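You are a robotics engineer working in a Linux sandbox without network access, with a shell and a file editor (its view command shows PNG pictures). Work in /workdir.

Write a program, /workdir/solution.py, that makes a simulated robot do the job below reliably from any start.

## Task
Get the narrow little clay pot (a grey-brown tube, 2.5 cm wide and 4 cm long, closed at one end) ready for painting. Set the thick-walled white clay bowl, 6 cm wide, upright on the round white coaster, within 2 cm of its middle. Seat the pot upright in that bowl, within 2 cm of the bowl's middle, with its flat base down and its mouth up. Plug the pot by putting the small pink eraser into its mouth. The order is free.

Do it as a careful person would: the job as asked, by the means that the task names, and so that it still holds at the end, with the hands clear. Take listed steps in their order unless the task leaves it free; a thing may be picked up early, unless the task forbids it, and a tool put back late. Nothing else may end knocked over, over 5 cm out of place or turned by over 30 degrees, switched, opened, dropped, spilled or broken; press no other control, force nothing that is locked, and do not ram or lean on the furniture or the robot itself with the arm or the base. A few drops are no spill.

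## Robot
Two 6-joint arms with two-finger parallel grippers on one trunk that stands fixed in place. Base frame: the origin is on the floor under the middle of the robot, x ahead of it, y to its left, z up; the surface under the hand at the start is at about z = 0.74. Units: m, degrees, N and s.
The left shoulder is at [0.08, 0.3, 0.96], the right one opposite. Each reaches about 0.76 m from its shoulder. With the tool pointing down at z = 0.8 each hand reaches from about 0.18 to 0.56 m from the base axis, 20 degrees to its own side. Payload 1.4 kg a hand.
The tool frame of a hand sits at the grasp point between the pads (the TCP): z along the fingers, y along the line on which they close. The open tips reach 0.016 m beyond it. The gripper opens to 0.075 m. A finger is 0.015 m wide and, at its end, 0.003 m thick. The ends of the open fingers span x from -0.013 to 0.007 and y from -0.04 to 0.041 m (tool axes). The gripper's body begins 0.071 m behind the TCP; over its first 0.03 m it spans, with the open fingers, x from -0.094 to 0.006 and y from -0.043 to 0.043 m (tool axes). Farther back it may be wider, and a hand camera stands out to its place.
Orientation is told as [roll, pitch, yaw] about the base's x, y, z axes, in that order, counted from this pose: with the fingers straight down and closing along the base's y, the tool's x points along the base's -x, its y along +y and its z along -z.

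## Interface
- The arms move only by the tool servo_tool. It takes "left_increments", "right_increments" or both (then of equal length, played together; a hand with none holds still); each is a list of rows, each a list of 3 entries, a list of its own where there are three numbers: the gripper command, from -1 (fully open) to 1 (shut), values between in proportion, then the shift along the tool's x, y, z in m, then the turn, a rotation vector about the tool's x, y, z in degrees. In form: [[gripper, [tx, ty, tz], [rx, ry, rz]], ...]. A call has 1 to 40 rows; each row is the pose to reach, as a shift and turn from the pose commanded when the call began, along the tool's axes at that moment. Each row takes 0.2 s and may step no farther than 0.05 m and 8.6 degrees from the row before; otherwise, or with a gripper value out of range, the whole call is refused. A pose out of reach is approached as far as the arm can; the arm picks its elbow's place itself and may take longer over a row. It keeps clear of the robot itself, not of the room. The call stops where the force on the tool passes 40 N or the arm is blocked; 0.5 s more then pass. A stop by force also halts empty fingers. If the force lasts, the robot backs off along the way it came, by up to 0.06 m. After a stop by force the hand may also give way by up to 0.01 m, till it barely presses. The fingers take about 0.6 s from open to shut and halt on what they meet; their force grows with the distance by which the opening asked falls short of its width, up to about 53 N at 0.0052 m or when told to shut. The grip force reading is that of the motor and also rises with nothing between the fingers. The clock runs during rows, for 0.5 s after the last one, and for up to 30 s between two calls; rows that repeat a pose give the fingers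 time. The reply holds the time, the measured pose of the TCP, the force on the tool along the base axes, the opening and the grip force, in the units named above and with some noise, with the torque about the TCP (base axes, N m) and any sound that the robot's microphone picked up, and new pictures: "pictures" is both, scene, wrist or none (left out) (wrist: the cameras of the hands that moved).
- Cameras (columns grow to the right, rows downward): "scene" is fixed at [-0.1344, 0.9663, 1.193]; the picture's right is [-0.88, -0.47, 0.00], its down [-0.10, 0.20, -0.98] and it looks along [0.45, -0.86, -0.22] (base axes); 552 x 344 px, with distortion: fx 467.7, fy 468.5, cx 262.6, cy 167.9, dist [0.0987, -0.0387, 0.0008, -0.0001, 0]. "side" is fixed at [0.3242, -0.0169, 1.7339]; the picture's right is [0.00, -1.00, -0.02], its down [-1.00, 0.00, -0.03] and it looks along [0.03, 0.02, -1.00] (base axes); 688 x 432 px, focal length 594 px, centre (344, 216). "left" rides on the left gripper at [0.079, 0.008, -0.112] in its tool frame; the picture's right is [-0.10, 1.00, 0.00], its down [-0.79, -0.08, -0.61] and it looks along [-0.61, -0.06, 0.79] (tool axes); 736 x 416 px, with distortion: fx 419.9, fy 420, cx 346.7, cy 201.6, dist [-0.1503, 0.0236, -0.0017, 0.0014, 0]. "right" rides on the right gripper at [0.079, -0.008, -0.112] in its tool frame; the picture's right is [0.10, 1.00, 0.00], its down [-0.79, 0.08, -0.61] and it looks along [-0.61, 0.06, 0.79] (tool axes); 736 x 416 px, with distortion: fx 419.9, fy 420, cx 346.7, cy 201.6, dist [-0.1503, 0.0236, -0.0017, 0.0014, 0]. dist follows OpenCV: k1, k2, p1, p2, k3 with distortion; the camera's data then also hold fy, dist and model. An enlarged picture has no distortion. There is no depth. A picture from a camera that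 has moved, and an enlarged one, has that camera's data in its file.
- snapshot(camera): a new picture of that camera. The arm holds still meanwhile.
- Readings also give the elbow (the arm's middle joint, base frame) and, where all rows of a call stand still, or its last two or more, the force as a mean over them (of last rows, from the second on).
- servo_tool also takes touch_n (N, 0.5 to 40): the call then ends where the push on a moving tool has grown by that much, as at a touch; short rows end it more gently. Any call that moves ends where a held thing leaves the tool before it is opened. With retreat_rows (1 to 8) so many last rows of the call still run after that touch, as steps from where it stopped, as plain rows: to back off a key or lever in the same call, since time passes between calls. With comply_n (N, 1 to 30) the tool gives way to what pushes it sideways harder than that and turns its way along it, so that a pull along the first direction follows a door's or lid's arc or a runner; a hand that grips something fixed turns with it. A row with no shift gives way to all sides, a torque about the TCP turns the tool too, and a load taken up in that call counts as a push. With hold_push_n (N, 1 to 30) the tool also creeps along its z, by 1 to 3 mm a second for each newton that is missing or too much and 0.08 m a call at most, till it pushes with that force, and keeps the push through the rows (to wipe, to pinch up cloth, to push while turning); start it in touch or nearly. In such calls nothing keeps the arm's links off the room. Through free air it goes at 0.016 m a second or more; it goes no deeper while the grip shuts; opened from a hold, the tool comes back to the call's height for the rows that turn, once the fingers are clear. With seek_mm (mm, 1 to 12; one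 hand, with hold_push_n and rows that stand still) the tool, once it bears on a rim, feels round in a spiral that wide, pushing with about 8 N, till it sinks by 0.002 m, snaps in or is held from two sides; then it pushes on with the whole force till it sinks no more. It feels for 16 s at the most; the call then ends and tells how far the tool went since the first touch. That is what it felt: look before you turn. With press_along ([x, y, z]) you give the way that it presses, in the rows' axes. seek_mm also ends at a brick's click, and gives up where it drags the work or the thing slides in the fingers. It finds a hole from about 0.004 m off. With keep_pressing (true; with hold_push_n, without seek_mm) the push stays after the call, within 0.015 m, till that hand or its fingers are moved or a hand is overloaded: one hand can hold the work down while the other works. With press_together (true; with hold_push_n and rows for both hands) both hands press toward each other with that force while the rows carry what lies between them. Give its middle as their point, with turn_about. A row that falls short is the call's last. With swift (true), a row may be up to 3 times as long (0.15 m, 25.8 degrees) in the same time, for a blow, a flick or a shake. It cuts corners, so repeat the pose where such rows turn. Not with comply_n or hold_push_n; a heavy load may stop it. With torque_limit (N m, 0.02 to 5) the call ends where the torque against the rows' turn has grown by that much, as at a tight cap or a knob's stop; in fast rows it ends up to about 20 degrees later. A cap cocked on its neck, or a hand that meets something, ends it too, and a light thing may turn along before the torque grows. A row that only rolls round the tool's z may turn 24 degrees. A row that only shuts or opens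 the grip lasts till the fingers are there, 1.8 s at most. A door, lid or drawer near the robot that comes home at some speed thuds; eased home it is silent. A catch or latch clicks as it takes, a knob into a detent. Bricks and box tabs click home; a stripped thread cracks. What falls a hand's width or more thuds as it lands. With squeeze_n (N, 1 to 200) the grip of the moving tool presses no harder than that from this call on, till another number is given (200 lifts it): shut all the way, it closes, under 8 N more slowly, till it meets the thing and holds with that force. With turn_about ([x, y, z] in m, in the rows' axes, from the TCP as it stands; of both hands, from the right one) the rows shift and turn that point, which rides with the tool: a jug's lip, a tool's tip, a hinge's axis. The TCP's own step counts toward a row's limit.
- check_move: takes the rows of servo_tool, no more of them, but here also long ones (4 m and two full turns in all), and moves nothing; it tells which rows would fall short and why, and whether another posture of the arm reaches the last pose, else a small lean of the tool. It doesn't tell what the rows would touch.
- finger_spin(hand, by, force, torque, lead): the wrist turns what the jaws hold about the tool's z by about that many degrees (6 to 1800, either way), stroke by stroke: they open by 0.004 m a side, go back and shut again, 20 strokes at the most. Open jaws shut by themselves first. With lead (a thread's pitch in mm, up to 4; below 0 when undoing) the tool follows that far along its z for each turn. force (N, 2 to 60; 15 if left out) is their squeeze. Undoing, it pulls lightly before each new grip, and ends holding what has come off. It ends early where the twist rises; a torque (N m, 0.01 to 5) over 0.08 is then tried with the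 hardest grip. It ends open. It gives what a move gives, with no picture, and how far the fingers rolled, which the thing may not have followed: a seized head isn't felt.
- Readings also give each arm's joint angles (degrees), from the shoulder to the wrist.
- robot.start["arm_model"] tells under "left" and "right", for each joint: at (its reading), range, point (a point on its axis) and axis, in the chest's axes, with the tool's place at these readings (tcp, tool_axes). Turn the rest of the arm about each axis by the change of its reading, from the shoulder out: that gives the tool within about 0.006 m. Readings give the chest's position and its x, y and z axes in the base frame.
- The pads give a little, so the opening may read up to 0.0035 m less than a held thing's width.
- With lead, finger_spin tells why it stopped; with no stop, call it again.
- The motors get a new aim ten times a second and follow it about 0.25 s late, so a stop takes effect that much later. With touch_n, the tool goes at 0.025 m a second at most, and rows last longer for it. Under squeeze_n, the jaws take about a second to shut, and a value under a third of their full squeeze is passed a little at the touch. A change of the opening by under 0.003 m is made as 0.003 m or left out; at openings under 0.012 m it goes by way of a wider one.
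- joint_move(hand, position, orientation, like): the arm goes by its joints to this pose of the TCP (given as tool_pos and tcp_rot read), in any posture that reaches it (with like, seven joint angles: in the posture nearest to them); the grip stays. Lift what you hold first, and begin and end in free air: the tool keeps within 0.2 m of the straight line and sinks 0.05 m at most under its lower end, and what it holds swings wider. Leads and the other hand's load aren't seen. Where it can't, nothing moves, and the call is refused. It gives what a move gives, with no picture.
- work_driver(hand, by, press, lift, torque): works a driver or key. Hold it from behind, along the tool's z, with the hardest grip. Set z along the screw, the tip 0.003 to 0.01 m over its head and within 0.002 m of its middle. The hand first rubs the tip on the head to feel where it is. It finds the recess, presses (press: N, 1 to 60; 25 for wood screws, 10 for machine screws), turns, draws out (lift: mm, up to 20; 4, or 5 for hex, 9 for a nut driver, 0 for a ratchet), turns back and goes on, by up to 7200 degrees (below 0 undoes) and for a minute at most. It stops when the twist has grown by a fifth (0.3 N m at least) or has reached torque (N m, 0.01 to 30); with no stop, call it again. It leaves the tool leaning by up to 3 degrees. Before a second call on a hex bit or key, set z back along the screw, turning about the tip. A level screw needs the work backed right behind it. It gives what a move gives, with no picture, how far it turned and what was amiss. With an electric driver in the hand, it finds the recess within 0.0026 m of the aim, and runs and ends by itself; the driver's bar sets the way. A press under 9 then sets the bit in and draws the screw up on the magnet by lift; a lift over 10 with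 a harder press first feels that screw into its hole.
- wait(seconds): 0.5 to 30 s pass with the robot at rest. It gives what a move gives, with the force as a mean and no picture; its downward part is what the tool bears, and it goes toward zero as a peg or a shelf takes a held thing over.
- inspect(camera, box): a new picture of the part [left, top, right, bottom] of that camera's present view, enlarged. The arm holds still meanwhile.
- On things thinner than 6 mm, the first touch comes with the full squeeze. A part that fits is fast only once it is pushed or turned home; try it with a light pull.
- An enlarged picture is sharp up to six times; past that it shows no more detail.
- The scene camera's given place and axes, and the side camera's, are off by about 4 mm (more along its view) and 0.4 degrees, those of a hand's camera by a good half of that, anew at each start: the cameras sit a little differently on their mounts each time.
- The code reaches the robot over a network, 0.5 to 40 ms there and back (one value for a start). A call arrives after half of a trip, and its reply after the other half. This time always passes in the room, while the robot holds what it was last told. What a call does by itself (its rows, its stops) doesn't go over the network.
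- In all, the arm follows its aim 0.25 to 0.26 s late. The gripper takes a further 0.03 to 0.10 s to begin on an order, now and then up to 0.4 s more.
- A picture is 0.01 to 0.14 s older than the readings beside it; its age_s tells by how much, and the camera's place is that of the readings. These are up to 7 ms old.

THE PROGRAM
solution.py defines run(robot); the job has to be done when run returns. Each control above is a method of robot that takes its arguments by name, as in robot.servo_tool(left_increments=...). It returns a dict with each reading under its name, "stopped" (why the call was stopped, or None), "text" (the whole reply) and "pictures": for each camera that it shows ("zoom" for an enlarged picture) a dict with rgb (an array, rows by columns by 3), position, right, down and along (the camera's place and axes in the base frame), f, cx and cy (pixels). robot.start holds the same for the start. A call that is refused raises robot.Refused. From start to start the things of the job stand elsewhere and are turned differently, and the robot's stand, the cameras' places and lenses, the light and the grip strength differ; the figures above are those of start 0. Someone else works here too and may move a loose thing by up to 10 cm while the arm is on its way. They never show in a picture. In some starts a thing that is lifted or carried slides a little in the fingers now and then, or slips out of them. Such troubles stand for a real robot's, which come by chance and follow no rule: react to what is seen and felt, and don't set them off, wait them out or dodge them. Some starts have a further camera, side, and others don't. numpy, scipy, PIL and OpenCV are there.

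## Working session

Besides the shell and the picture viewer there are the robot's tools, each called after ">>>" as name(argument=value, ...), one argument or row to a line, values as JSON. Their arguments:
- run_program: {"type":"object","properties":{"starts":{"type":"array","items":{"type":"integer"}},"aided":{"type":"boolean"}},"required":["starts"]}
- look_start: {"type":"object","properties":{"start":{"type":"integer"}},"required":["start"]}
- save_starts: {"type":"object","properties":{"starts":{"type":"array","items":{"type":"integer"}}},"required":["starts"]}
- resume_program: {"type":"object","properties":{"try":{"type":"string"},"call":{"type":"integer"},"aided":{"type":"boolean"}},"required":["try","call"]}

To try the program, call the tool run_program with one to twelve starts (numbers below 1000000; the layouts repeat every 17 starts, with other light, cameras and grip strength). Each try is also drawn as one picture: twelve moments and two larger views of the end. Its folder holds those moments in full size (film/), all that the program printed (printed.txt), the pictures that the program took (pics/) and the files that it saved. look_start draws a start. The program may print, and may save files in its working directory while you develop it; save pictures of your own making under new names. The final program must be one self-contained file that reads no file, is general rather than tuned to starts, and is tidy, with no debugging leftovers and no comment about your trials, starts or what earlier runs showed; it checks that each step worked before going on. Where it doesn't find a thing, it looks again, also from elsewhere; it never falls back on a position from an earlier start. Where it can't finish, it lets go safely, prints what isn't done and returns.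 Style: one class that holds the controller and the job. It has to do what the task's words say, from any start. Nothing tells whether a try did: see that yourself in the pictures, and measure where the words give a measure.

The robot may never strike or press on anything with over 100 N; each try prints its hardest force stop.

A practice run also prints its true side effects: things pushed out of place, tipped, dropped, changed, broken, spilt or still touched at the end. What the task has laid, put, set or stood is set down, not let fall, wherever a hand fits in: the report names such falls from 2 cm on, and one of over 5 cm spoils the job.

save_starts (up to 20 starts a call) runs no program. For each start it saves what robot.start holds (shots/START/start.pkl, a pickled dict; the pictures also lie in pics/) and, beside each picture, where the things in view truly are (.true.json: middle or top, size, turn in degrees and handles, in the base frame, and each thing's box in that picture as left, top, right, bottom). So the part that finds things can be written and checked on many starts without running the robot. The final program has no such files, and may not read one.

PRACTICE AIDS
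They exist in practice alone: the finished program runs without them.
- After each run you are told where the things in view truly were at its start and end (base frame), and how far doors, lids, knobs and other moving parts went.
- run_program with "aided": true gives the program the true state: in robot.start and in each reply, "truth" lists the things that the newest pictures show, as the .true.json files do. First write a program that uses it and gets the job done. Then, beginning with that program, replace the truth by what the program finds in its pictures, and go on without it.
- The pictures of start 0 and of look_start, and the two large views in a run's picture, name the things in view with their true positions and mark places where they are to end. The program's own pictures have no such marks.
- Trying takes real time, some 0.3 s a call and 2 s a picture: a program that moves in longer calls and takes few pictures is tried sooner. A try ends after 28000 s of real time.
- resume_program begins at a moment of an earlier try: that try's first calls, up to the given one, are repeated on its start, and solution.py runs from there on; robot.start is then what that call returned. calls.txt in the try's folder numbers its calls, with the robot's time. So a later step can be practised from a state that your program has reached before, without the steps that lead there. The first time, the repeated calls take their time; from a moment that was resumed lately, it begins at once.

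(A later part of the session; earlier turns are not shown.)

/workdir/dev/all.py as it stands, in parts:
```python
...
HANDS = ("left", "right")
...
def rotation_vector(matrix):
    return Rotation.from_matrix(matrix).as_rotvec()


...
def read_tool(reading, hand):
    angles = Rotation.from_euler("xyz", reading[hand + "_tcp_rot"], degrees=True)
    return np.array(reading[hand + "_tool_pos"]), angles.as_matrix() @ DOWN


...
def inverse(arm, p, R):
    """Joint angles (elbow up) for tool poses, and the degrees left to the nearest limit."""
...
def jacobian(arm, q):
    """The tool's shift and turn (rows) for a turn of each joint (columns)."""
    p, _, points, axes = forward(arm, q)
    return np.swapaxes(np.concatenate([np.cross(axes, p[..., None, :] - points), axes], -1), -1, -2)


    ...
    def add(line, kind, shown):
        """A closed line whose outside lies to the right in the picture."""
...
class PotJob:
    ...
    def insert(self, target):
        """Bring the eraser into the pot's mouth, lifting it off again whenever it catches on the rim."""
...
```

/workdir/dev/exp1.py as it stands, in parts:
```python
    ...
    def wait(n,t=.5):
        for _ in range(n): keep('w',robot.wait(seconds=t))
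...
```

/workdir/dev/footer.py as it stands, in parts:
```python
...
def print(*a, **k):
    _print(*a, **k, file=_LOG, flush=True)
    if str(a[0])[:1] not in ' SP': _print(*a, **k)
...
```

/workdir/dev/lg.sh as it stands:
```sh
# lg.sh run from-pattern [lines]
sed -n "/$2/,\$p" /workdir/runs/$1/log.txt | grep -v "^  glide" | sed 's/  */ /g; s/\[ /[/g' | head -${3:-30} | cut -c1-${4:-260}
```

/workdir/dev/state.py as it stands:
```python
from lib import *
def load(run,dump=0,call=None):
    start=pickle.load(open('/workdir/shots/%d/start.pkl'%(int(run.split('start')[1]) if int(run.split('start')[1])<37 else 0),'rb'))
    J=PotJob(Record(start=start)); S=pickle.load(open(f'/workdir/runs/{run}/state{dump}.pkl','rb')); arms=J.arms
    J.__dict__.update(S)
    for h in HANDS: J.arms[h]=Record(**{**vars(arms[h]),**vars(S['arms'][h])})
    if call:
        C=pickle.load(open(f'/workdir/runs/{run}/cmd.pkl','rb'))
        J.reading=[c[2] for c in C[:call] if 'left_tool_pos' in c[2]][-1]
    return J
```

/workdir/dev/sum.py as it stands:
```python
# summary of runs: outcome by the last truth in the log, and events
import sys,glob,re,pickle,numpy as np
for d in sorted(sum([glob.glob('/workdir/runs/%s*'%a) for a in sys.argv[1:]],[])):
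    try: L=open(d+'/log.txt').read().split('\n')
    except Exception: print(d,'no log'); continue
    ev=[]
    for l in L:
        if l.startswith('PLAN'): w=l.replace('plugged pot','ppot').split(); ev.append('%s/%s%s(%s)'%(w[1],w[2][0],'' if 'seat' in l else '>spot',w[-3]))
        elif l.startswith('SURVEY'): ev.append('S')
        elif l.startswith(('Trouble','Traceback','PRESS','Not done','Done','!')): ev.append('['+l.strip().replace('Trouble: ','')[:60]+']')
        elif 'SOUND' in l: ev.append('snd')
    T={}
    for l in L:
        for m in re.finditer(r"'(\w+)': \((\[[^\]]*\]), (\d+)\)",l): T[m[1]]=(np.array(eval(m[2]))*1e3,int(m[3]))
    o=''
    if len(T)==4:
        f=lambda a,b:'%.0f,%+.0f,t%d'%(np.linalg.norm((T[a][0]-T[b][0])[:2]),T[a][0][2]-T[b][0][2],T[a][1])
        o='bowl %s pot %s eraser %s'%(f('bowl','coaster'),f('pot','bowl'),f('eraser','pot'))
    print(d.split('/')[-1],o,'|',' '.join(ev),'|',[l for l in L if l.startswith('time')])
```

```bash
cd /workdir && cp -r src src_020 && cat dev/footer.py dev/lib.py dev/tplan.py dev/calls.py; python dev/sum.py 019 020
```

```text
# ======== development logging
import pickle as _pk, time as _tm, traceback as _tb
np.set_printoptions(precision=1, suppress=True, linewidth=200)
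_LOG = open('log.txt', 'w'); _print = print
def print(*a, **k):
    _print(*a, **k, file=_LOG, flush=True)
    if str(a[0])[:1] not in ' SP': _print(*a, **k)
_D = Record(ims=[], job=None, quiet=False, truth={}, log=[], dumps=0, cmd=[])
_N = {'round clay coaster': 'coaster', 'clay pinch bowl': 'bowl', 'tall clay pot': 'pot', 'pink eraser': 'eraser'}
def _draw(view, name, pose, relief, text):
    pts, n, k = outline(name, pose, view); px = project(view, pts)[0]; seen = in_sight(view, pts, relief)
    c = project(view, middle(name, pose)); r = (radius_of(name) * 1.1 + height_of(name) * .4 + .008) * view.f / c[1]; S = 240
    s = S / 2 / r; M = np.array([[s, 0, S / 2 - s * c[0][0]], [0, s, S / 2 - s * c[0][1]]])
    im = cv2.warpAffine(view.rgb, M, (S, S), flags=cv2.INTER_LINEAR); im = np.uint8(np.clip(im * (220 / max(np.percentile(im, 98), 1)), 0, 255))
    for p, kk, ss in zip(np.clip(px @ M[:, :2].T + M[:, 2], -999, 999), k, seen):
        cv2.circle(im, (int(p[0] * 16), int(p[1] * 16)), 12, [(0, 255, 0), (0, 255, 255), (255, 255, 0)][int(kk)] if ss else (255, 0, 0), -1, cv2.LINE_AA, 4)
    cv2.putText(im, text, (2, 13), 0, .45, (0, 0, 0), 3); cv2.putText(im, text, (2, 13), 0, .45, (255, 255, 255), 1)
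    return im
_fit = fit_thing
def fit_thing(name, pose, views, spread, relief, *a, **k):
    f = _fit(name, pose, views, spread, relief, *a, **k)
    if _D.quiet: _D.cands.append(f)
    else:
        n = len(_D.ims)
        print('    fit#%d %s share %.2f n %d moved' % (n, name, f.share, f.count), (middle(name, f.pose) - middle(name, pose)) * 1e3,
              'turned %.1f tilt %.1f base' % (degrees_between(f.pose.axis, pose.axis), degrees_between(f.pose.axis, UP)), (f.pose.p - [0, 0, TABLE]) * 1e3)
        for v in views[:2]: _D.ims.append(_draw(v, name, f.pose, relief, '%d %s %.2f' % (n, v.hand[0], f.share)))
        if len(views) < 3:
            slim = [Record(**{**{q: w for q, w in vars(v).items() if q not in ('free', 'modes')}, 'rgb': cv2.imencode('.jpg', v.rgb, [cv2.IMWRITE_JPEG_QUALITY, 97])[1], 'valid': cv2.imencode('.png', v.valid)[1]}) for v in views]
            _D.log.append((n, name, pose, slim, spread, cv2.imencode('.png', np.uint8(np.clip(relief * 1000, 0, 255)))[1], f, dict(_D.truth)))
    return f
def _wrap(name, before=None, after=None):
    old = getattr(PotJob, name)
    def new(self, *a, **k):
        s = before(self, *a, **k) if before else None
        try: r = old(self, *a, **k)
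        except RuntimeError:
            if name == 'survey': after(self, None, s)
            if name == 'glide': after(self, False, s, *a)
            raise
        if after: after(self, r, s, *a, **k)
        return r
    setattr(PotJob, name, new)
def _sb(J, *a): _D.quiet = True
def _sa(J, r, s, *a):
    _D.quiet = False
    print('SURVEY', {k: (middle(k, v) * 1e3, v.axis) if not is_upright(v) else middle(k, v) * 1e3 for k, v in J.things.items()}, 'seats', {h: v * 1e3 for h, v in J.seats.items()})
    im = cv2.applyColorMap(np.clip(J.relief() / .05 * 200 + 30, 0, 255).astype(np.uint8), cv2.COLORMAP_TURBO)[::-1, ::-1]
    cv2.imwrite('relief%d.png' % _D.dumps, im)
    _pk.dump({**{k: v for k, v in vars(J).items() if k not in ('robot', 'views', 'reading')}, 'reading': {k: v for k, v in J.reading.items() if k != 'pictures'}}, open('state%d.pkl' % _D.dumps, 'wb')); _D.dumps += 1
_wrap('survey', _sb, _sa)
def _ga(J, r, s, goals, *a, **k):
    if _D.quiet and r is None: return
    for h, (p, R) in goals.items():
        q, Q = J.tool(h); print('  glide', h[0], 'to', (p - [0, 0, TABLE]) * 1e3, 'by', (p - s[h]) * 1e3, 'miss', (q - p) * 1e3, '%.1f' % np.degrees(np.linalg.norm(rotation_vector(Q @ R.T))), 'F', np.array(J.reading[h + '_wrist_force']), 'w %.1f' % (J.opening(h) * 1e3), J.reading.get('stopped') or '', '' if r is None else 'FALSE')
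_wrap('glide', lambda J, goals, *a, **k: {h: J.tool(h)[0] for h in goals}, _ga)
def _news():
    n = {k: (t['centre'], t['tilt']) for k, t in _D.truth.items() if _D.last.get(k) != (t['centre'], t['tilt'])}; _D.last.update(n); return n or ''
def _la(J, V, s, hands, *a):
    out = []
    for v, (p0, R0) in zip(V, s):
        p, R = J.tool(v.hand); out += [v.hand[0] + ('' if v.located else ' UNLOCATED'), (p - p0) * 1e3, '%.1f' % np.degrees(np.linalg.norm(rotation_vector(R @ R0.T)))]
    print('   look', *out, _news())
_D.last = {}
_wrap('look', lambda J, hands, *a: [J.tool(h) for h in hands], _la)
def _ea(J, r, s, h, p, R, *a):
    if len(_D.cmd) == s[1]: return
    q, Q = J.tool(h); print('  settle', h[0], 'by', (p - s[0]) * 1e3, 'miss', (q - p) * 1e3, '%.1f' % np.degrees(np.linalg.norm(rotation_vector(Q @ R.T))), 'calls', len(_D.cmd) - s[1])
_wrap('settle', lambda J, h, *a: (J.tool(h)[0], len(_D.cmd)), _ea)
def _kb(J, h, p, *a): _D.trace = []; return p
def _ka(J, r, s, *a): print('  sink', None if r is None else '%.1f' % (r * 1e3), *[(t - s) * 1e3 for t in _D.trace]); _D.trace = []
_D.trace = []
_wrap('sink', _kb, _ka)
_wrap('nudge', None, lambda J, r, s, h, *a: _D.trace.append(J.tool(h)[0]))
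def _pa(J, r, s, *a):
    print('PLAN', r.name, r.hand, 'lean %.0f' % np.degrees(np.arctan2(-r.grip.axis[0], -r.grip.axis[2])), 'z', np.round(r.R[:, 2], 2).tolist(), '->', 'seat' if r.stop is None else (middle(r.name, r.stop) * 1e3, r.stop.axis), 'v %.2f' % r.value, 't %.0f' % J.reading['clock'])
_wrap('next_carry', None, _pa)
_wrap('set_fingers', None, lambda J, r, s, h, o, **k: print('  fingers', h[0], '%.1f -> %.1f' % (o * 1e3, J.opening(h) * 1e3), 'force', J.reading[h + '_gripper_force'], J.reading.get('stopped') or ''))
_wrap('pick', None, lambda J, r, s, *a: print(' PICKED'))
def _ua(J, r, s, *a):
    if J.pot in J.things and J.things[J.pot].p[2] > TABLE + .01 and J.last_name == J.pot: print(' SEAT used', s * 1e3, 'base', (J.things[J.pot].p - J.things['bowl'].p) * 1e3, 'lean', np.degrees(J.things[J.pot].axis[:2]), 'true tilt', _D.truth.get('pot', {}).get('tilt'), 'bowl yaw', _D.truth.get('bowl', {}).get('yaw'))
    else: print(' PUT')
def _ub(J): J.last_name = J.held.name; return J.level_offset
_wrap('put', _ub, _ua)
_wrap('outlook', None, lambda J, r, s, *a: print('  outlook', r and (r[0] * 1e3, r[1][:, 2])))
_wrap('press_plug', lambda J: print('PRESS'))
_wrap('destination', None, lambda J, r, s: print('  dest', r.support, r.place.p * 1e3, 'score %.2f' % r.score, 'z', np.round(r.R[:, 2], 2).tolist(), 'free %.1f' % (J.free_length() * 1e3)))
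def _fb(J, *a): _D.cands = []
def _fa(J, r, s, name, *a):
    C = sorted(zip(_D.cands, _D.costs), key=lambda c: c[1] - c[0].share)
    print('   find', name, r, *['| %.2f-%.2f n%d %s t%.0f' % (f.share, c, f.count, np.int32(middle(name, f.pose) * 1e3), degrees_between(f.pose.axis, UP)) for k, (f, c) in enumerate(C) if all(np.linalg.norm(f.pose.p - g.pose.p) > .005 for g, _ in C[:k])][:3])
_D.cands = []
_wrap('find', _fb, _fa)
_wrap('guesses', None, lambda J, r, s, *a: setattr(_D, 'costs', [g[2] for g in r]))
_pt = plug_top
def plug_top(*a):
    r = _pt(*a); print('   plug top', r and round(r * 1e3, 1)); return r
class _Robot:
    def __init__(s, r): s.r = r; s.start = r.start; s.Refused = r.Refused
    def __getattr__(s, n):
        def call(**k):
            r = getattr(s.r, n)(**k)
            for t in r.get('truth') or []:
                if t['name'] in _N: _D.truth[_N[t['name']]] = t
            _D.cmd.append((n, k, {q: w for q, w in r.items() if q not in ('pictures', 'truth')}))
            for line in r['text'].split('\n'):
                if 'heard' in line.lower(): print('  SOUND', line[:200])
                if 'leant' in line or 'out of reach' in line: print('! ' + line[:150])
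            return r
        return call
_run = run
def run(robot):
    t0 = _tm.time()
    try: _run(_Robot(robot))
    except Exception: print(_tb.format_exc())
    print('time %.0f cpu %.0f' % (_tm.time() - t0, _tm.process_time()))
    for k in range(0, len(_D.ims), 48):
        ims = _D.ims[k:k + 48]; ims += [ims[0] * 0] * (-len(ims) % 8)
        cv2.imwrite('fits%d.jpg' % (k // 48), np.vstack([np.hstack(ims[i:i + 8]) for i in range(0, len(ims), 8)])[..., ::-1])
    _pk.dump(_D.log, open('fits.pkl', 'wb')); _pk.dump(_D.cmd, open('cmd.pkl', 'wb'))
import sys,pickle,time,glob,os
os.chdir('/workdir'); sys.path.insert(0,'/workdir/dev')
exec(compile(''.join(open(f).read() for f in sorted(glob.glob('src/[a-z]_*.py'))),'/workdir/dev/all.py','exec'))
open('dev/all.py','w').write(''.join(open(f).read() for f in sorted(glob.glob('src/[a-z]_*.py'))))
from tile import tile
np.set_printoptions(precision=2,suppress=True,linewidth=200)
def show(G):
    im=cv2.applyColorMap(np.clip(np.nan_to_num(G)/.05*200+30,0,255).astype(np.uint8),cv2.COLORMAP_TURBO); im[np.isnan(G)]=0
    return np.ascontiguousarray(im[::-1,::-1,::-1])
NAMES={'coaster':'round clay coaster','bowl':'clay pinch bowl','pot':'tall clay pot','eraser':'pink eraser'}
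from lib import *
def load(run):
    J=PotJob(Record(start=pickle.load(open(f'runs/{run}/log.pkl','rb'))[0][1])); J.__dict__.update(pickle.load(open(f'runs/{run}/job.pkl','rb'))); return J
def desc(R):
    return 'z%s x%s'%(R[:,2],R[:,0])
for run in sys.argv[1:] or ['005_start3','005_start11','005_start14','005_start15','005_start4','005_start10']:
    J=load(run); print(run,{k:(middle(k,v),v.axis) if k=='pot' else v.p for k,v in J.things.items()})
    for k in range(8):
        t0=time.time(); pl=J.next_carry()
        if pl is None: print('   end',time.time()-t0); break
        lean=np.degrees(np.arctan2(-pl.grip.axis[0],-pl.grip.axis[2]))
        print('  ',pl.name,pl.hand,'lean %.0f'%lean,'grip',pl.grip.p*1e3,desc(pl.R),'->',middle(pl.name,pl.place),pl.place.axis,pl.final,'v %.2f t %.1f'%(pl.value,time.time()-t0))
        J.things[pl.name]=pl.place
import pickle,numpy as np,sys
np.set_printoptions(precision=1,suppress=True,linewidth=200)
C=pickle.load(open('/workdir/runs/%s/cmd.pkl'%sys.argv[1],'rb')); h=sys.argv[2]
for i in range(int(sys.argv[3])-1,min(int(sys.argv[4]),len(C))):
    n,a,r=C[i]
    if n!='servo_tool' or h+'_increments' not in a: continue
    row=a[h+'_increments'][-1]
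    extra=[l[:110] for l in r['text'].split('\n') if ':' not in l[:24] and 'allow a turn' not in l]
    print(i+1,len(a[h+'_increments']),np.array(row[1])*1e3,np.array(row[2]),np.array(r[h+'_tool_pos'])*1e3,np.delete(r[h+'_joint angles'],2),np.array(r[h+'_wrist_force']),r['clock'],*extra)
019_start1 bowl 1,+13,t0 pot 2,+20,t11 eraser 3,+14,t11 | S pot/l>spot(0.44) eraser/l(0.82) bowl/l(1.08) ppot/l(1.08) ppot/l(1.08) ppot/l(1.09) [Done.] | ['time 489 cpu 153']
019_start10 bowl 1,+13,t0 pot 0,+21,t3 eraser 1,+12,t2 | S pot/l>spot(0.27) eraser/l(0.91) bowl/l(1.06) ppot/l(1.12) [Done.] | ['time 376 cpu 114']
019_start3 bowl 214,+7,t1 pot 125,+11,t55 eraser 157,-9,t0 | S pot/r>spot(-0.29) [the pot slipped from the fingers] S [no way was found to take the pot] S [no way was found to take the pot] S [no way was found to take the pot] S [no way was found to take the pot] S [no way was found to take the pot] S [no way was found to take the pot] S [no way was found to take the pot] S [no way was found to take the pot] S pot/r>spot(-0.34) pot/l>spot(0.51) [the pot could not be lined up with its place] snd [Not done: the pot is not plugged with the eraser; the bowl i] | ['time 1168 cpu 591']
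019_start7 bowl 2,+13,t0 pot 0,+21,t4 eraser 1,+14,t4 | S eraser/r(0.81) bowl/r(1.11) ppot/r(1.01) ppot/r(1.07) [Done.] | ['time 378 cpu 109']
020_start0 bowl 2,+13,t0 pot 1,+21,t1 eraser 1,+12,t1 | S pot/r>spot(0.59) eraser/l>spot(0.63) eraser/r(0.80) [the eraser could not be lined up with its place] [the eraser could not be lined up with its place] S bowl/l(1.12) ppot/r(1.16) ppot/r(1.15) [Done.] | ['time 1034 cpu 317']
020_start11 bowl 2,+13,t0 pot 1,+21,t2 eraser 1,+10,t2 | S pot/l>spot(0.11) eraser/l(0.52) bowl/l(0.58) [the bowl slipped from the fingers] S bowl/l(0.59) [the bowl slipped from the fingers] S bowl/l(1.14) ppot/l(1.13) ppot/l(1.07) [Done.] | ['time 733 cpu 236']
020_start2 bowl 1,+13,t0 pot 1,+21,t1 eraser 1,+12,t1 | S pot/r>spot(0.52) pot/r>spot(0.76) eraser/l>spot(0.52) eraser/r(0.75) bowl/l(1.09) ppot/r(1.15) ppot/r(1.14) [Done.] | ['time 628 cpu 180']
020_start3 bowl 212,+7,t1 pot 225,+8,t91 eraser 146,-6,t0 | S pot/r>spot(-0.17) [a move fell short: stopped in row 3 (right hand): the force ] [a move fell short: stopped in row 7 (right hand): the force ] [a move fell short: stopped in row 5 (right hand): the force ] [a move fell short: stopped in row 7 (right hand): the force ] [a move fell short: stopped in row 4 (right hand): the force ] [a move fell short: stopped in row 5 (right hand): the force ] [a move fell short: stopped in row 4 (right hand): the force ] [a move fell short: stopped in row 4 (right hand): the force ] [a move fell short: stopped in row 4 (right hand): the force ] [a move fell short: stopped in row 4 (right hand): the force ] [a move fell short: stopped in row 1 (right hand): the force ] [a move fell short: stopped in row 6 (right hand): the force ] [Not done: the pot is not plugged with the eraser; the bowl i] | ['time 241 cpu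 56']
020_start5 bowl 0,+13,t1 pot 1,+21,t1 eraser 0,+16,t0 | S pot/r>spot(-0.02) [no way was found to take the eraser] S eraser/l>spot(0.68) eraser/r(0.93) bowl/l>spot(0.47) bowl/r(1.12) ppot/r(1.14) ppot/r(1.10) [Done.] | ['time 677 cpu 209']
020_start6 bowl 2,+13,t0 pot 1,+21,t3 eraser 1,+13,t3 | S pot/l>spot(0.52) eraser/l(0.58) bowl/l(0.69) [the bowl slipped from the fingers] S bowl/l(1.17) ppot/l(1.11) ppot/l(1.11) [Done.] | ['time 773 cpu 209']
```

```bash
cd /workdir && sh dev/lg.sh 020_start0 "PLAN eraser" 70 220
```

```text
PLAN eraser left lean 20 z [0.32, 0.12, -0.94] -> (array([571. , 31. , 752.1]), array([0., 0., 1.])) v 0.63 t 109
 fingers l 32.0 -> 31.6 force 0.0 
 look l [-0.5 1.6 -0.9] 0.2 
 fit#10 eraser share 0.95 n 69 moved [-0.4 -0.1 0.1] turned 0.2 tilt 0.2 base [541.2 132.4 0.1]
 settle l by [0. -3.1 -24.2] miss [0.2 0.8 0.2] 2.0 calls 2
 look l [-0.1 -0.1 -0.4] 0.1 
 fit#11 eraser share 0.96 n 70 moved [0. 0. -0.] turned 0.1 tilt 0.1 base [541.2 132.4 -0. ]
 settle l by [-0.1 -0.7 -17.8] miss [-0.7 0.4 -0.3] 1.7 calls 2
 look l [0. 0.1 -0.2] 0.0 
 fit#12 eraser share 0.97 n 70 moved [0.1 0. -0.1] turned 0.1 tilt 0.1 base [541.3 132.5 -0.1]
 fingers l 0.0 -> 15.0 force 16.4 
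 PICKED
 look l [-0.3 1.6 0.6] 0.3 {'eraser': ([0.536, 0.14, 0.774], 0)}
 fit#13 eraser share 0.77 n 51 moved [1.5 -2.4 -1. ] turned 2.0 tilt 2.1 base [542.6 133.3 20.7]
 dest None [571. 31. 740.] score 0.84 z [0.4, -0.24, -0.89] free 11.2
 outlook (array([442.9, -138.6, 889. ]), array([0.3, 0.5, -0.8]))
 look l [0.5 0.6 -0.5] 0.2 r [0.5 -2.5 0.5] 0.4 {'eraser': ([0.567, 0.042, 0.776], 8)}
 fit#14 eraser share 0.81 n 78 moved [1.6 1.6 0.7] turned 0.7 tilt 10.9 base [574.2 32.7 23.8]
 settle l by [-3.2 -1.7 -18.4] miss [-0.1 0.2 -0. ] 0.3 calls 2
 look l [-0.6 -0.6 -1. ] 0.3 r [0. -0.1 -0. ] 0.0 {'eraser': ([0.563, 0.04, 0.757], 8)}
 fit#16 eraser share 0.83 n 80 moved [-0. 0.4 -0.4] turned 0.3 tilt 10.7 base [570.2 31.1 3.9]
 sink -0.6 [-0.9 0.6 -0.6]
 fingers l 32.0 -> 32.0 force 0.1 
 look l [-0.4 -0.5 -0.2] 0.1 r [0. 0.1 0.1] 0.0 {'eraser': ([0.564, 0.039, 0.753], 1)}
 fit#18 eraser share 0.94 n 144 moved [-1.4 0. -0.2] turned 0.5 tilt 0.5 base [569.5 31.1 -0.2]
 PUT
PLAN eraser right lean 35 z [0.49, 0.29, -0.82] -> seat v 0.80 t 170
 fingers r 32.0 -> 31.3 force 0.1 
 look r [0.4 -1.1 -0.2] 0.2 
 fit#20 eraser share 0.93 n 73 moved [-0.7 -0.2 -0.1] turned 0.1 tilt 0.1 base [568.9 30.8 -0.1]
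 settle r by [-2.9 0.9 -31.9] miss [1.5 -1.3 2.1] 0.3 calls 1
 look r [0. -0.3 0. ] 0.0 
 fit#21 eraser share 0.91 n 73 moved [0.1 0.1 -0.2] turned 0.1 tilt 0.1 base [569. 30.9 -0.2]
 settle r by [-1.5 1.7 -20.3] miss [0.2 0.1 1.3] 0.6 calls 2
 look r [-0.2 -0.1 -0.6] 0.1 
 fit#22 eraser share 0.89 n 73 moved [0.6 0.2 -0.5] turned 0.1 tilt 0.1 base [569.6 31.1 -0.5]
 fingers r 0.0 -> 15.0 force 15.6 
 PICKED
 look r [-0.2 0.1 0.7] 0.1 {'eraser': ([0.565, 0.04, 0.774], 1)}
 fit#23 eraser share 0.91 n 43 moved [1.7 1.7 -0.8] turned 3.5 tilt 3.5 base [572.7 34. 19.5]
 dest pot [586.8 -61.4 771.7] score 1.02 z [0.48, 0.18, -0.86] free 10.4
 outlook (array([529.8, 143.3, 929.7]), array([0.2, -0.6, -0.8]))
 look r [-0.5 1.5 -0.2] 0.3 l [-0. -0.1 0.1] 0.1 {'eraser': ([0.576, -0.051, 0.815], 4)}
 fit#24 eraser share 0.76 n 86 moved [-2.9 -0.4 1.8] turned 0.8 tilt 1.9 base [580.2 -59.7 61.9]
 fit#26 pot share 0.70 n 309 moved [-0. -0. 0.6] turned 0.2 tilt 0.2 base [586.7 -61.4 0.6]
 settle r by [5.9 -1.6 0.5] miss [0.1 -0.1 0. ] 0.7 calls 3
 look r [-0.4 0. -0.8] 0.2 l [0. -0. 0.] 0.0 {'eraser': ([0.582, -0.054, 0.815], 3)}
 fit#28 eraser share 0.76 n 84 moved [0.4 -0.7 0.4] turned 0.7 tilt 1.2 base [586.8 -62.5 62.2]
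 fit#30 pot share 0.71 n 296 moved [-0. -0. 0.6] turned 0.2 tilt 0.2 base [586.6 -61.4 0.6]
 settle r by [-0.3 0.8 -17.8] miss [-0.1 0.1 0.1] 0.3 calls 8
 look r [-1.2 -0.5 -1.2] 0.2 l [0. 0. -0.] 0.0 {'eraser': ([0.581, -0.053, 0.796], 2)}
 fit#32 eraser share 0.80 n 86 moved [-0.2 0.2 -0.9] turned 1.0 tilt 1.2 base [585.1 -61.7 42.6]
 fit#34 pot share 0.74 n 249 moved [-0. -0.1 0.5] turned 0.3 tilt 0.3 base [586.6 -61.4 0.5]
 settle r by [1.3 -0. 1.8] miss [-0.3 1.1 0.6] 0.6 calls 8
 look r [0.8 -2. -0.4] 0.2 l [0. -0.1 -0. ] 0.0 {'eraser': ([0.583, -0.054, 0.799], 1)}
 fit#36 eraser share 0.76 n 82 moved [-0.1 0.1 1.1] turned 1.8 tilt 1.2 base [587.4 -62.5 45.8]
 fit#38 pot share 0.74 n 262 moved [-0. 0.1 0.6] turned 0.3 tilt 0.3 base [586.5 -61.4 0.6]
 settle r by [-0.1 1.3 -1. ] miss [0.2 0. -0.1] 2.3 calls 8
 look r [0.4 -0.7 0.1] 0.1 l [0. 0. 0.] 0.0 {'eraser': ([0.584, -0.055, 0.797], 1)}
 fit#40 eraser share 0.75 n 84 moved [0.6 -1.7 -0.5] turned 0.4 tilt 1.1 base [588.6 -63.6 44.4]
 fit#42 pot share 0.74 n 259 moved [-0.1 -0. 0.6] turned 0.3 tilt 0.3 base [586.5 -61.4 0.6]
 settle r by [-1.4 2.6 0.4] miss [0.1 -2. 0.5] 2.9 calls 8
 look r [-0.5 2. -0.1] 0.6 l [0. -0. 0.] 0.0 {'eraser': ([0.581, -0.051, 0.798], 2)}
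 fit#44 eraser share 0.82 n 82 moved [-0.6 0.9 0. ] turned 0.7 tilt 0.9 base [585.8 -59.7 45.1]
 fit#46 pot share 0.75 n 255 moved [-0. -0. 0.6] turned 0.3 tilt 0.3 base [586.5 -61.4 0.6]
 settle r by [0.9 -1.3 -0.4] miss [-1.1 -0.9 -0.8] 1.1 calls 8
 look r [-0.3 0.5 0. ] 0.3 l [0. -0.1 0. ] 0.0 {'eraser': ([0.581, -0.052, 0.797], 2)}
 fit#48 eraser share 0.81 n 82 moved [0. 0.4 0.2] turned 0.5 tilt 0.6 base [585.5 -61.1 44.1]
 fit#50 pot share 0.73 n 254 moved [0. -0.1 0.5] turned 0.3 tilt 0.3 base [586.5 -61.4 0.5]
 settle r by [1.5 -0.2 0.5] miss [-1.1 -1.2 -0.4] 2.0 calls 8
```

```bash
cd /workdir && python - <<'E'
import pickle,numpy as np
C=pickle.load(open('runs/020_start0/cmd.pkl','rb'))
for i,c in enumerate(C):
    if c[0]=='wait' and 175<c[2]['clock']<260: print(i+1,c[2]['clock'])
E
```

```text
121 184.8
124 189.0
128 193.6
133 201.1
138 211.5
145 219.9
157 232.5
169 245.3
181 257.6
```

```bash
cd /workdir && python - <<'E'
import sys; sys.path.insert(0,'dev')
from state import *
np.set_printoptions(precision=2,suppress=True,linewidth=200)
J=load('020_start0')
C=pickle.load(open('runs/020_start0/cmd.pkl','rb'))
arm=J.arms['right']
prev=None
for i in range(143,215):
    n,a,r=C[i]
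    if 'left_tool_pos' not in r: continue
    p,R=read_tool(r,'right'); q=inverse(arm,p,R)[0]
    if n=='servo_tool' and 'right_increments' in a:
        row=a['right_increments'][-1]
        v=np.r_[R@row[1],R@np.radians(row[2])]
        dq=np.linalg.solve(jacobian(arm,q),v)
        print(i+1,len(a['right_increments']),'aim d',np.degrees(dq),'moved',np.degrees(q-prev),'q',np.degrees(q)[[1,2,3,4]].round(0))
    else: print(i+1,n,np.degrees(q-prev) if prev is not None else '')
    prev=q
E
```

```text
Traceback (most recent call last):
  File "<stdin>", line 16, in <module>
TypeError: unsupported operand type(s) for -: 'float' and 'NoneType'
```

```bash
cd /workdir && cat > dev/jm.py <<'E'
import sys; sys.path.insert(0,'dev')
from state import *
np.set_printoptions(precision=2,suppress=True,linewidth=200)
run,h,a0,a1=sys.argv[1],sys.argv[2],int(sys.argv[3]),int(sys.argv[4])
J=load(run)
C=pickle.load(open(f'runs/{run}/cmd.pkl','rb'))
arm=J.arms[h]
prev=None
for i in range(a0,a1):
    n,a,r=C[i]
    if 'left_tool_pos' not in r: continue
    p,R=read_tool(r,h); q=inverse(arm,p,R)[0]
    if prev is None: prev=q
    if n=='servo_tool' and h+'_increments' in a:
        row=a[h+'_increments'][-1]
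        v=np.r_[R@row[1],R@np.radians(row[2])]
        dq=np.linalg.solve(jacobian(arm,q),v)
        print(i+1,len(a[h+'_increments']),'aim d',np.degrees(dq),'moved',np.degrees(q-prev),'q',np.degrees(q)[[1,2,3,4]].round(0))
    elif n=='wait': print(i+1,n,np.degrees(q-prev))
    prev=q
E
python dev/jm.py 020_start0 right 143 205
```

```text
144 2 aim d [ 0.06 -0.77 -0.09  0.52  0.12 -0.69] moved [0. 0. 0. 0. 0. 0.] q [54. 63. 30. 93.]
145 wait [ 0.04  0.04  0.06  0.02  0.15 -0.04]
149 5 aim d [-0.13  1.55  3.71 -5.21 -0.56  0.7 ] moved [ 0.12  0.3   3.92 -4.9  -0.44  0.21] q [55. 67. 25. 92.]
150 3 aim d [ 0.14 -1.04  0.13 -0.48  1.2   1.01] moved [-0.02 -0.02  0.02 -0.61  0.96  0.91] q [55. 67. 24. 93.]
151 1 aim d [ 0.02 -0.02  0.02  0.37 -0.04  0.53] moved [-0.03  0.05 -0.02  0.14  0.06  0.74] q [55. 67. 24. 93.]
152 1 aim d [ 0.    0.05 -0.02 -0.31 -0.5  -1.38] moved [-0.1   0.04 -0.03  0.08 -0.39 -0.98] q [55. 67. 25. 93.]
153 1 aim d [-0.08  0.04 -0.03  0.06  0.17  1.6 ] moved [-0.02 -0.11 -0.03 -0.12  0.    0.95] q [55. 67. 24. 93.]
154 1 aim d [-0.01 -0.11 -0.03  0.29 -0.66 -1.9 ] moved [-0.04  0.04  0.03  0.01 -0.74 -1.34] q [55. 67. 24. 92.]
155 1 aim d [-0.03  0.04  0.03  0.07 -0.06 -0.26] moved [-0.02 -0.1   0.13  0.28 -0.08 -0.32] q [54. 67. 25. 92.]
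156 1 aim d [-0.02 -0.1   0.13 -0.54 -0.08  0.12] moved [ 0.03  0.12 -0.04 -0.27  0.05  0.01] q [55. 67. 24. 92.]
157 wait [-0.01 -0.07  0.31 -0.03  0.07  0.01]
161 1 aim d [ 0.03  0.04  0.27 -0.44  0.11 -0.8 ] moved [ 0.23  0.15 -0.21  0.09  0.08 -0.47] q [55. 67. 25. 92.]
162 2 aim d [ 0.23 -0.84 -0.22  0.46  1.58  2.74] moved [-0.14 -0.21  0.44 -0.46  1.23  2.18] q [54. 68. 24. 93.]
163 1 aim d [-0.14 -0.18  0.43 -0.42 -0.26  0.91] moved [ 0.16 -0.21  0.36 -0.38  0.14  0.85] q [54. 68. 24. 94.]
164 1 aim d [ 0.17 -0.18  0.37 -0.35  0.13 -1.7 ] moved [-0.11  0.05 -0.09  0.11  0.05 -1.08] q [54. 68. 24. 94.]
165 1 aim d [-0.12 -0.09 -0.08  0.13  0.05  1.79] moved [-0.06 -0.18 -0.02 -0.16  0.07  1.14] q [54. 68. 24. 94.]
166 2 aim d [-0.08  0.76  0.   -0.13 -1.04 -2.9 ] moved [ 0.02 -0.03  0.19  0.05 -0.7  -2.1 ] q [54. 68. 24. 93.]
167 1 aim d [ 0.02 -0.    0.19 -0.29  0.4   1.27] moved [-0.05  0.04 -0.25  0.1   0.13  0.44] q [54. 68. 24. 93.]
168 1 aim d [-0.05  0.07 -0.25  0.31 -0.5  -1.08] moved [ 0.14 -0.04  0.06 -0.05 -0.43 -0.63] q [54. 68. 24. 93.]
169 wait [-0.18  0.1  -0.12  0.13  0.04 -0.05]
173 1 aim d [-0.04  0.07 -0.05  0.13 -0.34  0.04] moved [ 0.14 -0.01 -0.03  0.   -0.27  0.03] q [54. 68. 24. 92.]
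174 1 aim d [ 0.14 -0.   -0.03  0.04  0.76  0.03] moved [-0.02 -0.04  0.06 -0.07  0.4  -0.02] q [54. 68. 24. 93.]
175 1 aim d [-0.02 -0.03  0.06 -0.04 -0.07  0.64] moved [-0.05 -0.02 -0.   -0.01 -0.1   0.29] q [54. 68. 24. 93.]
176 2 aim d [-0.04  0.87  0.04 -0.01 -0.1   0.22] moved [ 0.12  0.18 -0.21  0.22  0.12  0.54] q [54. 68. 24. 93.]
177 2 aim d [ 0.14 -0.73 -0.19  0.22  0.13 -1.33] moved [-0.04 -0.07  0.06 -0.14 -0.07 -1.04] q [54. 68. 24. 93.]
178 2 aim d [-0.04  0.81  0.07 -0.14 -0.08  0.25] moved [ 0.12  0.19 -0.11 -0.14  0.28  0.09] q [54. 67. 24. 93.]
179 2 aim d [ 0.12 -0.71 -0.1   0.32  0.91  1.55] moved [ 0.    0.04 -0.07  0.19  0.73  1.25] q [54. 67. 24. 94.]
180 1 aim d [ 0.    0.04 -0.07  0.09  0.09  0.74] moved [-0.02  0.03 -0.    0.03 -0.07  0.65] q [54. 67. 24. 94.]
181 wait [-0.06 -0.   -0.02  0.02  0.02  0.03]
185 1 aim d [-0.08  0.02 -0.01 -0.17 -1.75 -2.6 ] moved [-0.05 -0.02  0.04 -0.03 -1.4  -2.02] q [54. 67. 24. 92.]
186 1 aim d [-0.05 -0.02  0.04 -0.06 -0.36 -0.46] moved [ 0.01  0.01 -0.   -0.02 -0.23 -0.48] q [54. 67. 24. 92.]
187 1 aim d [ 0.01  0.01 -0.   -0.03  0.41  1.19] moved [ 0.12  0.03 -0.21  0.35 -0.08  0.53] q [54. 67. 24. 92.]
188 1 aim d [ 0.12  0.03 -0.21  0.33  0.46 -0.37] moved [-0.14 -0.03  0.12 -0.08  0.08 -0.03] q [54. 67. 24. 92.]
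189 1 aim d [ 0.47  0.01  0.04 -0.01  2.19  2.73] moved [ 0.35  0.01 -0.07  0.03  2.44  2.34] q [54. 67. 24. 95.]
190 1 aim d [-0.24  0.03 -0.09  0.05 -1.15 -1.36] moved [-0.21 -0.01 -0.01  0.21 -0.93 -0.97] q [54. 67. 24. 94.]
191 1 aim d [-0.21 -0.   -0.02 -0.23 -1.12 -1.37] moved [-0.05  0.02 -0.1  -0.19 -0.77 -1.06] q [54. 67. 24. 93.]
192 1 aim d [-0.05  0.02 -0.1   0.25 -0.47 -0.79] moved [-0.08 -0.09  0.07  0.21 -0.38 -0.79] q [54. 67. 24. 93.]
193 wait [ 0.07  0.04 -0.04 -0.07 -0.53 -0.19]
197 1 aim d [-0.01 -0.05  0.03  0.15  0.52 -0.56] moved [-0.03 -0.1   0.05  0.12  0.39 -0.6 ] q [54. 67. 24. 92.]
198 1 aim d [-0.03 -0.1   0.05 -0.25 -0.19  0.5 ] moved [-0.02  0.09 -0.09 -0.01  0.01  0.31] q [54. 67. 24. 92.]
199 1 aim d [-0.02  0.09 -0.09  0.24  0.    0.35] moved [ 0.03 -0.01  0.07 -0.15  0.1   0.26] q [54. 67. 24. 93.]
200 1 aim d [ 0.03 -0.01  0.07 -0.12  0.09 -0.21] moved [ 0.17  0.09 -0.13 -0.06 -0.01 -0.04] q [54. 67. 24. 93.]
201 1 aim d [ 0.17  0.09 -0.13 -0.04 -0.01 -2.02] moved [-0.01 -0.11  0.22 -0.07 -0.01 -1.33] q [54. 67. 24. 93.]
202 1 aim d [-0.01 -0.11  0.22 -0.04  0.6   2.09] moved [-0.03  0.02  0.01 -0.25  0.27  1.36] q [54. 67. 24. 93.]
203 1 aim d [-0.03  0.02  0.01  0.15 -0.33 -0.8 ] moved [-0.19 -0.02  0.1   0.02 -0.1  -0.56] q [54. 67. 24. 93.]
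204 1 aim d [-0.19 -0.02  0.1  -0.24 -1.01 -0.87] moved [ 0.05  0.03  0.    0.35 -0.48 -0.76] q [54. 67. 24. 92.]
205 wait [-0.01 -0.03  0.07 -0.06 -0.26 -0.09]
```

```bash
cd /workdir && python - <<'E'
import sys; sys.path.insert(0,'dev')
from state import *
np.set_printoptions(precision=3,suppress=True,linewidth=200)
for run in ['020_start0','020_start5']:
  J=load(run)
  C=pickle.load(open(f'runs/{run}/cmd.pkl','rb'))
  for h in HANDS:
    arm=J.arms[h]; D=[];P=[];Q=[];O=[]
    prev=None
    for n,a,r in C:
        if 'left_tool_pos' not in r: continue
        p,R=read_tool(r,h); q=np.degrees(inverse(arm,p,R)[0]); j=np.delete(r[h+'_joint angles'],2)
        cur=(p,np.array(r[h+'_tcp_rot']),q,j)
        if prev is not None and n=='servo_tool' and h+'_increments' not in a and np.abs(cur[0]-prev[0]).max()<.001:
            D.append(np.concatenate([(cur[0]-prev[0])*1e3,cur[1]-prev[1],cur[2]-prev[2],cur[3]-prev[3]]))
        O.append(q-j)
        prev=cur
    D=np.array(D); s=D.std(0)/2**.5
    print(run,h,len(D),'pos',s[:3],'rot',s[3:6],'q inv',s[6:12],'joints',s[12:])
    O=np.array(O); print('   offset',O.mean(0),O.std(0))
print(C[160][2]['text'])
E
```

```text
020_start0 left 292 pos [0.061 0.066 0.067] rot [0.012 0.015 0.02 ] q inv [0.01  0.02  0.035 0.03  0.013 0.022] joints [0.02  0.018 0.023 0.012 0.007 0.009]
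   offset [-0.017  0.018 -0.037  0.012 -0.005 -0.015] [0.035 0.049 0.08  0.073 0.037 0.046]
020_start0 right 46 pos [0.119 0.108 0.172] rot [0.014 0.031 0.023] q inv [0.016 0.032 0.044 0.039 0.018 0.021] joints [0.021 0.023 0.028 0.018 0.01  0.014]
   offset [ 0.002  0.033 -0.068  0.035  0.003  0.001] [0.032 0.056 0.096 0.078 0.047 0.044]
020_start5 left 106 pos [0.084 0.072 0.09 ] rot [0.025 0.027 0.015] q inv [0.01  0.039 0.066 0.053 0.018 0.019] joints [0.017 0.025 0.031 0.01  0.014 0.014]
   offset [-0.007 -0.018 -0.012  0.03  -0.003 -0.01 ] [0.035 0.062 0.108 0.08  0.048 0.043]
020_start5 right 45 pos [0.129 0.118 0.084] rot [0.029 0.031 0.038] q inv [0.014 0.033 0.037 0.038 0.023 0.036] joints [0.018 0.035 0.041 0.015 0.01  0.033]
   offset [-0.003 -0.033  0.012  0.027  0.001 -0.005] [0.034 0.056 0.089 0.07  0.046 0.044]
clock: 251.6
left_tool_pos: [0.314, 0.3429, 0.9812]
left_tcp_rot: [0.7, 4.1, -1.9]
left_wrist_force: [1.7, -0.5, -0.6]
left_wrist_torque: [0.01, 0.0, 0.01]
left_grip_width: 0.032
left_gripper_force: 0.1
left_joint angles: [-7.2, 9.8, 0.0, 94.6, 79.6, 91.3, -9.1]
left_elbow: [0.1241, 0.308, 1.2198]
right_tool_pos: [0.5352, -0.3112, 0.8256]
right_tcp_rot: [-0.6, -19.3, 0.8]
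right_wrist_force: [-3.6, 1.1, -0.1]
right_wrist_torque: [-0.03, -0.03, -0.05]
right_grip_width: 0.0148
right_gripper_force: 16.6
right_joint angles: [-1.2, 43.1, 0.0, 80.6, 37.0, 90.0, -1.9]
right_elbow: [0.2599, -0.304, 1.1531]
right joints allow a turn about the tool's z of: [120.0, -120.0]
chest position: [0.0001, 0.0, 0.9598]
chest axes: [[1.0, 0.0, 0.0], [0.0, 1.0, 0.0], [0.0, 0.0, 1.0]]
```

```bash
cd /workdir && python - <<'E'
import sys; sys.path.insert(0,'dev')
from state import *
np.set_printoptions(precision=3,suppress=True,linewidth=200)
for run in ['020_start0','020_start5','020_start2','020_start6','020_start11','019_start1','019_start7','019_start10']:
  J=load(run)
  C=pickle.load(open(f'runs/{run}/cmd.pkl','rb'))
  for h in HANDS:
    arm=J.arms[h]; A=[];B=[]
    Q=[np.degrees(inverse(arm,*read_tool(r,h))[0]) if 'left_tool_pos' in r else None for n,a,r in C]
    for i in range(1,len(C)-3):
        if C[i][0]=='wait' and C[i-1][0]=='servo_tool' and h+'_increments' in C[i-1][1] and len(C[i-1][1][h+'_increments'])<4:
            A.append(Q[i]-Q[i-1])
            if Q[i+1] is not None: B.append(Q[i+1]-Q[i])
    if len(A)>3: print(run,h,len(A),np.sqrt(np.mean(np.square(A),0)), np.sqrt(np.mean(np.square(B),0)) if B else '')
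print([ (c[0], list(c[2].keys())[:5], c[2].get('clock')) for c in C[140:150]])
E
```

```text
020_start0 left 6 [0.053 0.093 0.123 0.123 0.037 0.04 ] 
020_start0 right 30 [0.1   0.057 0.121 0.157 0.135 0.093] 
020_start5 right 10 [0.017 0.023 0.07  0.075 0.037 0.014] 
020_start2 right 11 [0.037 0.042 0.096 0.089 0.047 0.033] 
020_start6 left 20 [0.06  0.035 0.086 0.111 0.057 0.055] 
020_start11 left 16 [0.038 0.066 0.104 0.09  0.033 0.024] 
019_start1 left 12 [0.019 0.051 0.073 0.08  0.026 0.036] 
019_start7 right 11 [0.026 0.043 0.061 0.061 0.034 0.031] 
019_start10 left 9 [0.02  0.038 0.083 0.082 0.033 0.026] 
[('servo_tool', ['stopped', 'text', 'clock', 'left_tool_pos', 'left_tcp_rot'], 186.5), ('servo_tool', ['stopped', 'text', 'clock', 'left_tool_pos', 'left_tcp_rot'], 187.2), ('servo_tool', ['stopped', 'text', 'clock', 'left_tool_pos', 'left_tcp_rot'], 188.0), ('servo_tool', ['stopped', 'text', 'clock', 'left_tool_pos', 'left_tcp_rot'], 188.7), ('wait', ['stopped', 'text', 'clock', 'left_tool_pos', 'left_tcp_rot'], 189.7), ('snapshot', ['stopped', 'text', 'taken'], None), ('snapshot', ['stopped', 'text', 'taken'], None), ('inspect', ['stopped', 'text', '3.60 times; it has an f, cx and cy of its own'], None), ('servo_tool', ['stopped', 'text', 'clock', 'left_tool_pos', 'left_tcp_rot'], 194.3), ('servo_tool', ['stopped', 'text', 'clock', 'left_tool_pos', 'left_tcp_rot'], 195.0)]
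```

```bash
cd /workdir && python - <<'E'
import sys; sys.path.insert(0,'dev')
from state import *
np.set_printoptions(precision=2,suppress=True,linewidth=200)
for run in ['020_start0','020_start5','020_start6']:
  F=pickle.load(open(f'runs/{run}/fits.pkl','rb'))
  seen=set()
  for h in HANDS:
    X=[]
    for n,name,pose,views,*_ in F:
        for v in views:
            if v.hand==h and tuple(v.read_p) not in seen:
                seen.add(tuple(v.read_p)); p,R=v.tool
                X.append(np.r_[(v.read_p-p)@R*1e3, np.degrees(rotation_vector(R.T@v.read_R))])
    X=np.array(X); X-=np.median(X,0)
    print(run,h,len(X),X.std(0), np.abs(X).max(0))
E
sed -n 1,40p dev/exp6.py
```

```text
020_start0 left 51 [0.29 0.51 0.16 0.05 0.04 0.03] [0.69 1.81 0.38 0.16 0.1  0.08]
020_start0 right 61 [0.26 0.36 0.18 0.05 0.06 0.05] [1.16 0.97 0.42 0.16 0.17 0.19]
020_start5 left 29 [0.42 1.19 0.34 0.05 0.04 0.04] [1.06 2.82 0.85 0.15 0.1  0.09]
020_start5 right 41 [0.23 0.22 0.16 0.05 0.04 0.03] [0.66 0.67 0.34 0.14 0.1  0.06]
020_start6 left 45 [0.41 0.81 0.32 0.05 0.04 0.03] [1.2  1.86 1.17 0.11 0.09 0.06]
020_start6 right 22 [0.17 0.18 0.19 0.04 0.04 0.02] [0.58 0.49 0.43 0.08 0.07 0.05]
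import numpy as np
from scipy.spatial.transform import Rotation
DOWN=np.diag([-1.,1,-1]); np.set_printoptions(precision=1,suppress=True)
def run(robot):
    s=robot.start
    hand='left' if s['left_grip_width']<.02 and s['left_tool_pos'][2]<.83 else 'right'
    R=Rotation.from_euler('xyz',s[hand+'_tcp_rot'],degrees=True).as_matrix()@DOWN; p0=np.array(s[hand+'_tool_pos'])
    def go(*ds):
        r=robot.servo_tool(**{hand+'_increments':[[1,(np.array(d)/1000@R).tolist(),[0,0,0]] for d in ds]},pictures='wrist')
        T={t['name'][-3:]:(np.array(t['centre'])*1e3,t.get('tilt')) for t in r.get('truth',[]) if t['name'] in('tall clay pot','pink eraser')}
        print(ds[-1],(r[hand+'_tool_pos']-p0)*1e3,r[hand+'_wrist_force'],T,r['stopped'] or '')
    for k in range(7): go((0,0,-2))
```

```bash
cd /workdir && python - <<'E'
import sys; sys.path.insert(0,'dev')
from state import *
np.set_printoptions(precision=2,suppress=True,linewidth=200)
X=[]
for run in ['020_start0','020_start5','020_start2','020_start6','020_start11','019_start1','019_start7','019_start10']:
  C=pickle.load(open(f'runs/{run}/cmd.pkl','rb'))
  C=[c for c in C if 'left_tool_pos' in c[2]]
  for h in HANDS:
    moved=[i for i,c in enumerate(C) if c[0]=='servo_tool' and h+'_increments' in c[1] and np.abs(np.array([r[1] for r in c[1][h+'_increments']])).max()>0]
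    for a,b in zip(moved,moved[1:]+[len(C)]):
        if b-a>5:
            P=np.array([c[2][h+'_tool_pos'] for c in C[a:b]])*1e3; t=np.array([c[2]['clock'] for c in C[a:b]]); t-=t[0]
            fin=np.median(P[t>min(8,t[-2])-.01][:6],0)
            for k in range(min(8,len(P))): X.append((t[k],np.linalg.norm(P[k]-fin),len(C[a][1][h+'_increments'])))
X=np.array(X)
for lo,hi in [(0,.1),(.1,1.2),(1.2,2),(2,3),(3,4.5),(4.5,6),(6,8)]:
    m=(X[:,0]>=lo)&(X[:,0]<hi); print(lo,hi,m.sum(),np.sqrt(np.mean(X[m,1]**2)) if m.any() else '')
E
```

```text
0 0.1 93 0.9300104057690523
0.1 1.2 93 0.6933439308536651
1.2 2 11 0.5250541097656639
2 3 28 0.5268674270765679
3 4.5 24 0.4644665398784582
4.5 6 57 0.40528309360854314
6 8 112 0.4259967303697479
```

```bash
cd /workdir && cat > dev/exp7.py <<'E'
import numpy as np
from scipy.spatial.transform import Rotation
DOWN=np.diag([-1.,1,-1]); np.set_printoptions(precision=1,suppress=True,linewidth=200)
def run(robot):
    s=robot.start; hand='right'
    R=Rotation.from_euler('xyz',s[hand+'_tcp_rot'],degrees=True).as_matrix()@DOWN; p0=np.array(s[hand+'_tool_pos'])
    def waits(n,first):
        P=[first]+[robot.wait(seconds=.5) for k in range(n)]
        X=(np.array([r[hand+'_tool_pos'] for r in P])-p0)*1e3
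        print(' dt %.2f'%((P[-1]['clock']-P[0]['clock'])/n),'y',X[:,1]); print('         x',X[:,0])
    def go(d,n=1,rest=0):
        rows=[[1,(np.array(d)*(k+1)/n/1000@R).tolist(),[0,0,0]] for k in range(n)]
        print('go',d,n,rest)
        waits(9,robot.servo_tool(**{hand+'_increments':rows+rows[-1:]*rest},pictures='none'))
    waits(9,s)
    go((0,0,15),3)
    go((0,3,0)); go((0,-3,0)); go((0,3,0),3); go((0,-3,0),3); go((0,3,0),6); go((0,-3,0),2); go((0,20,0),3)
E
cp dev/exp7.py solution.py
```

```text
(no output)
```

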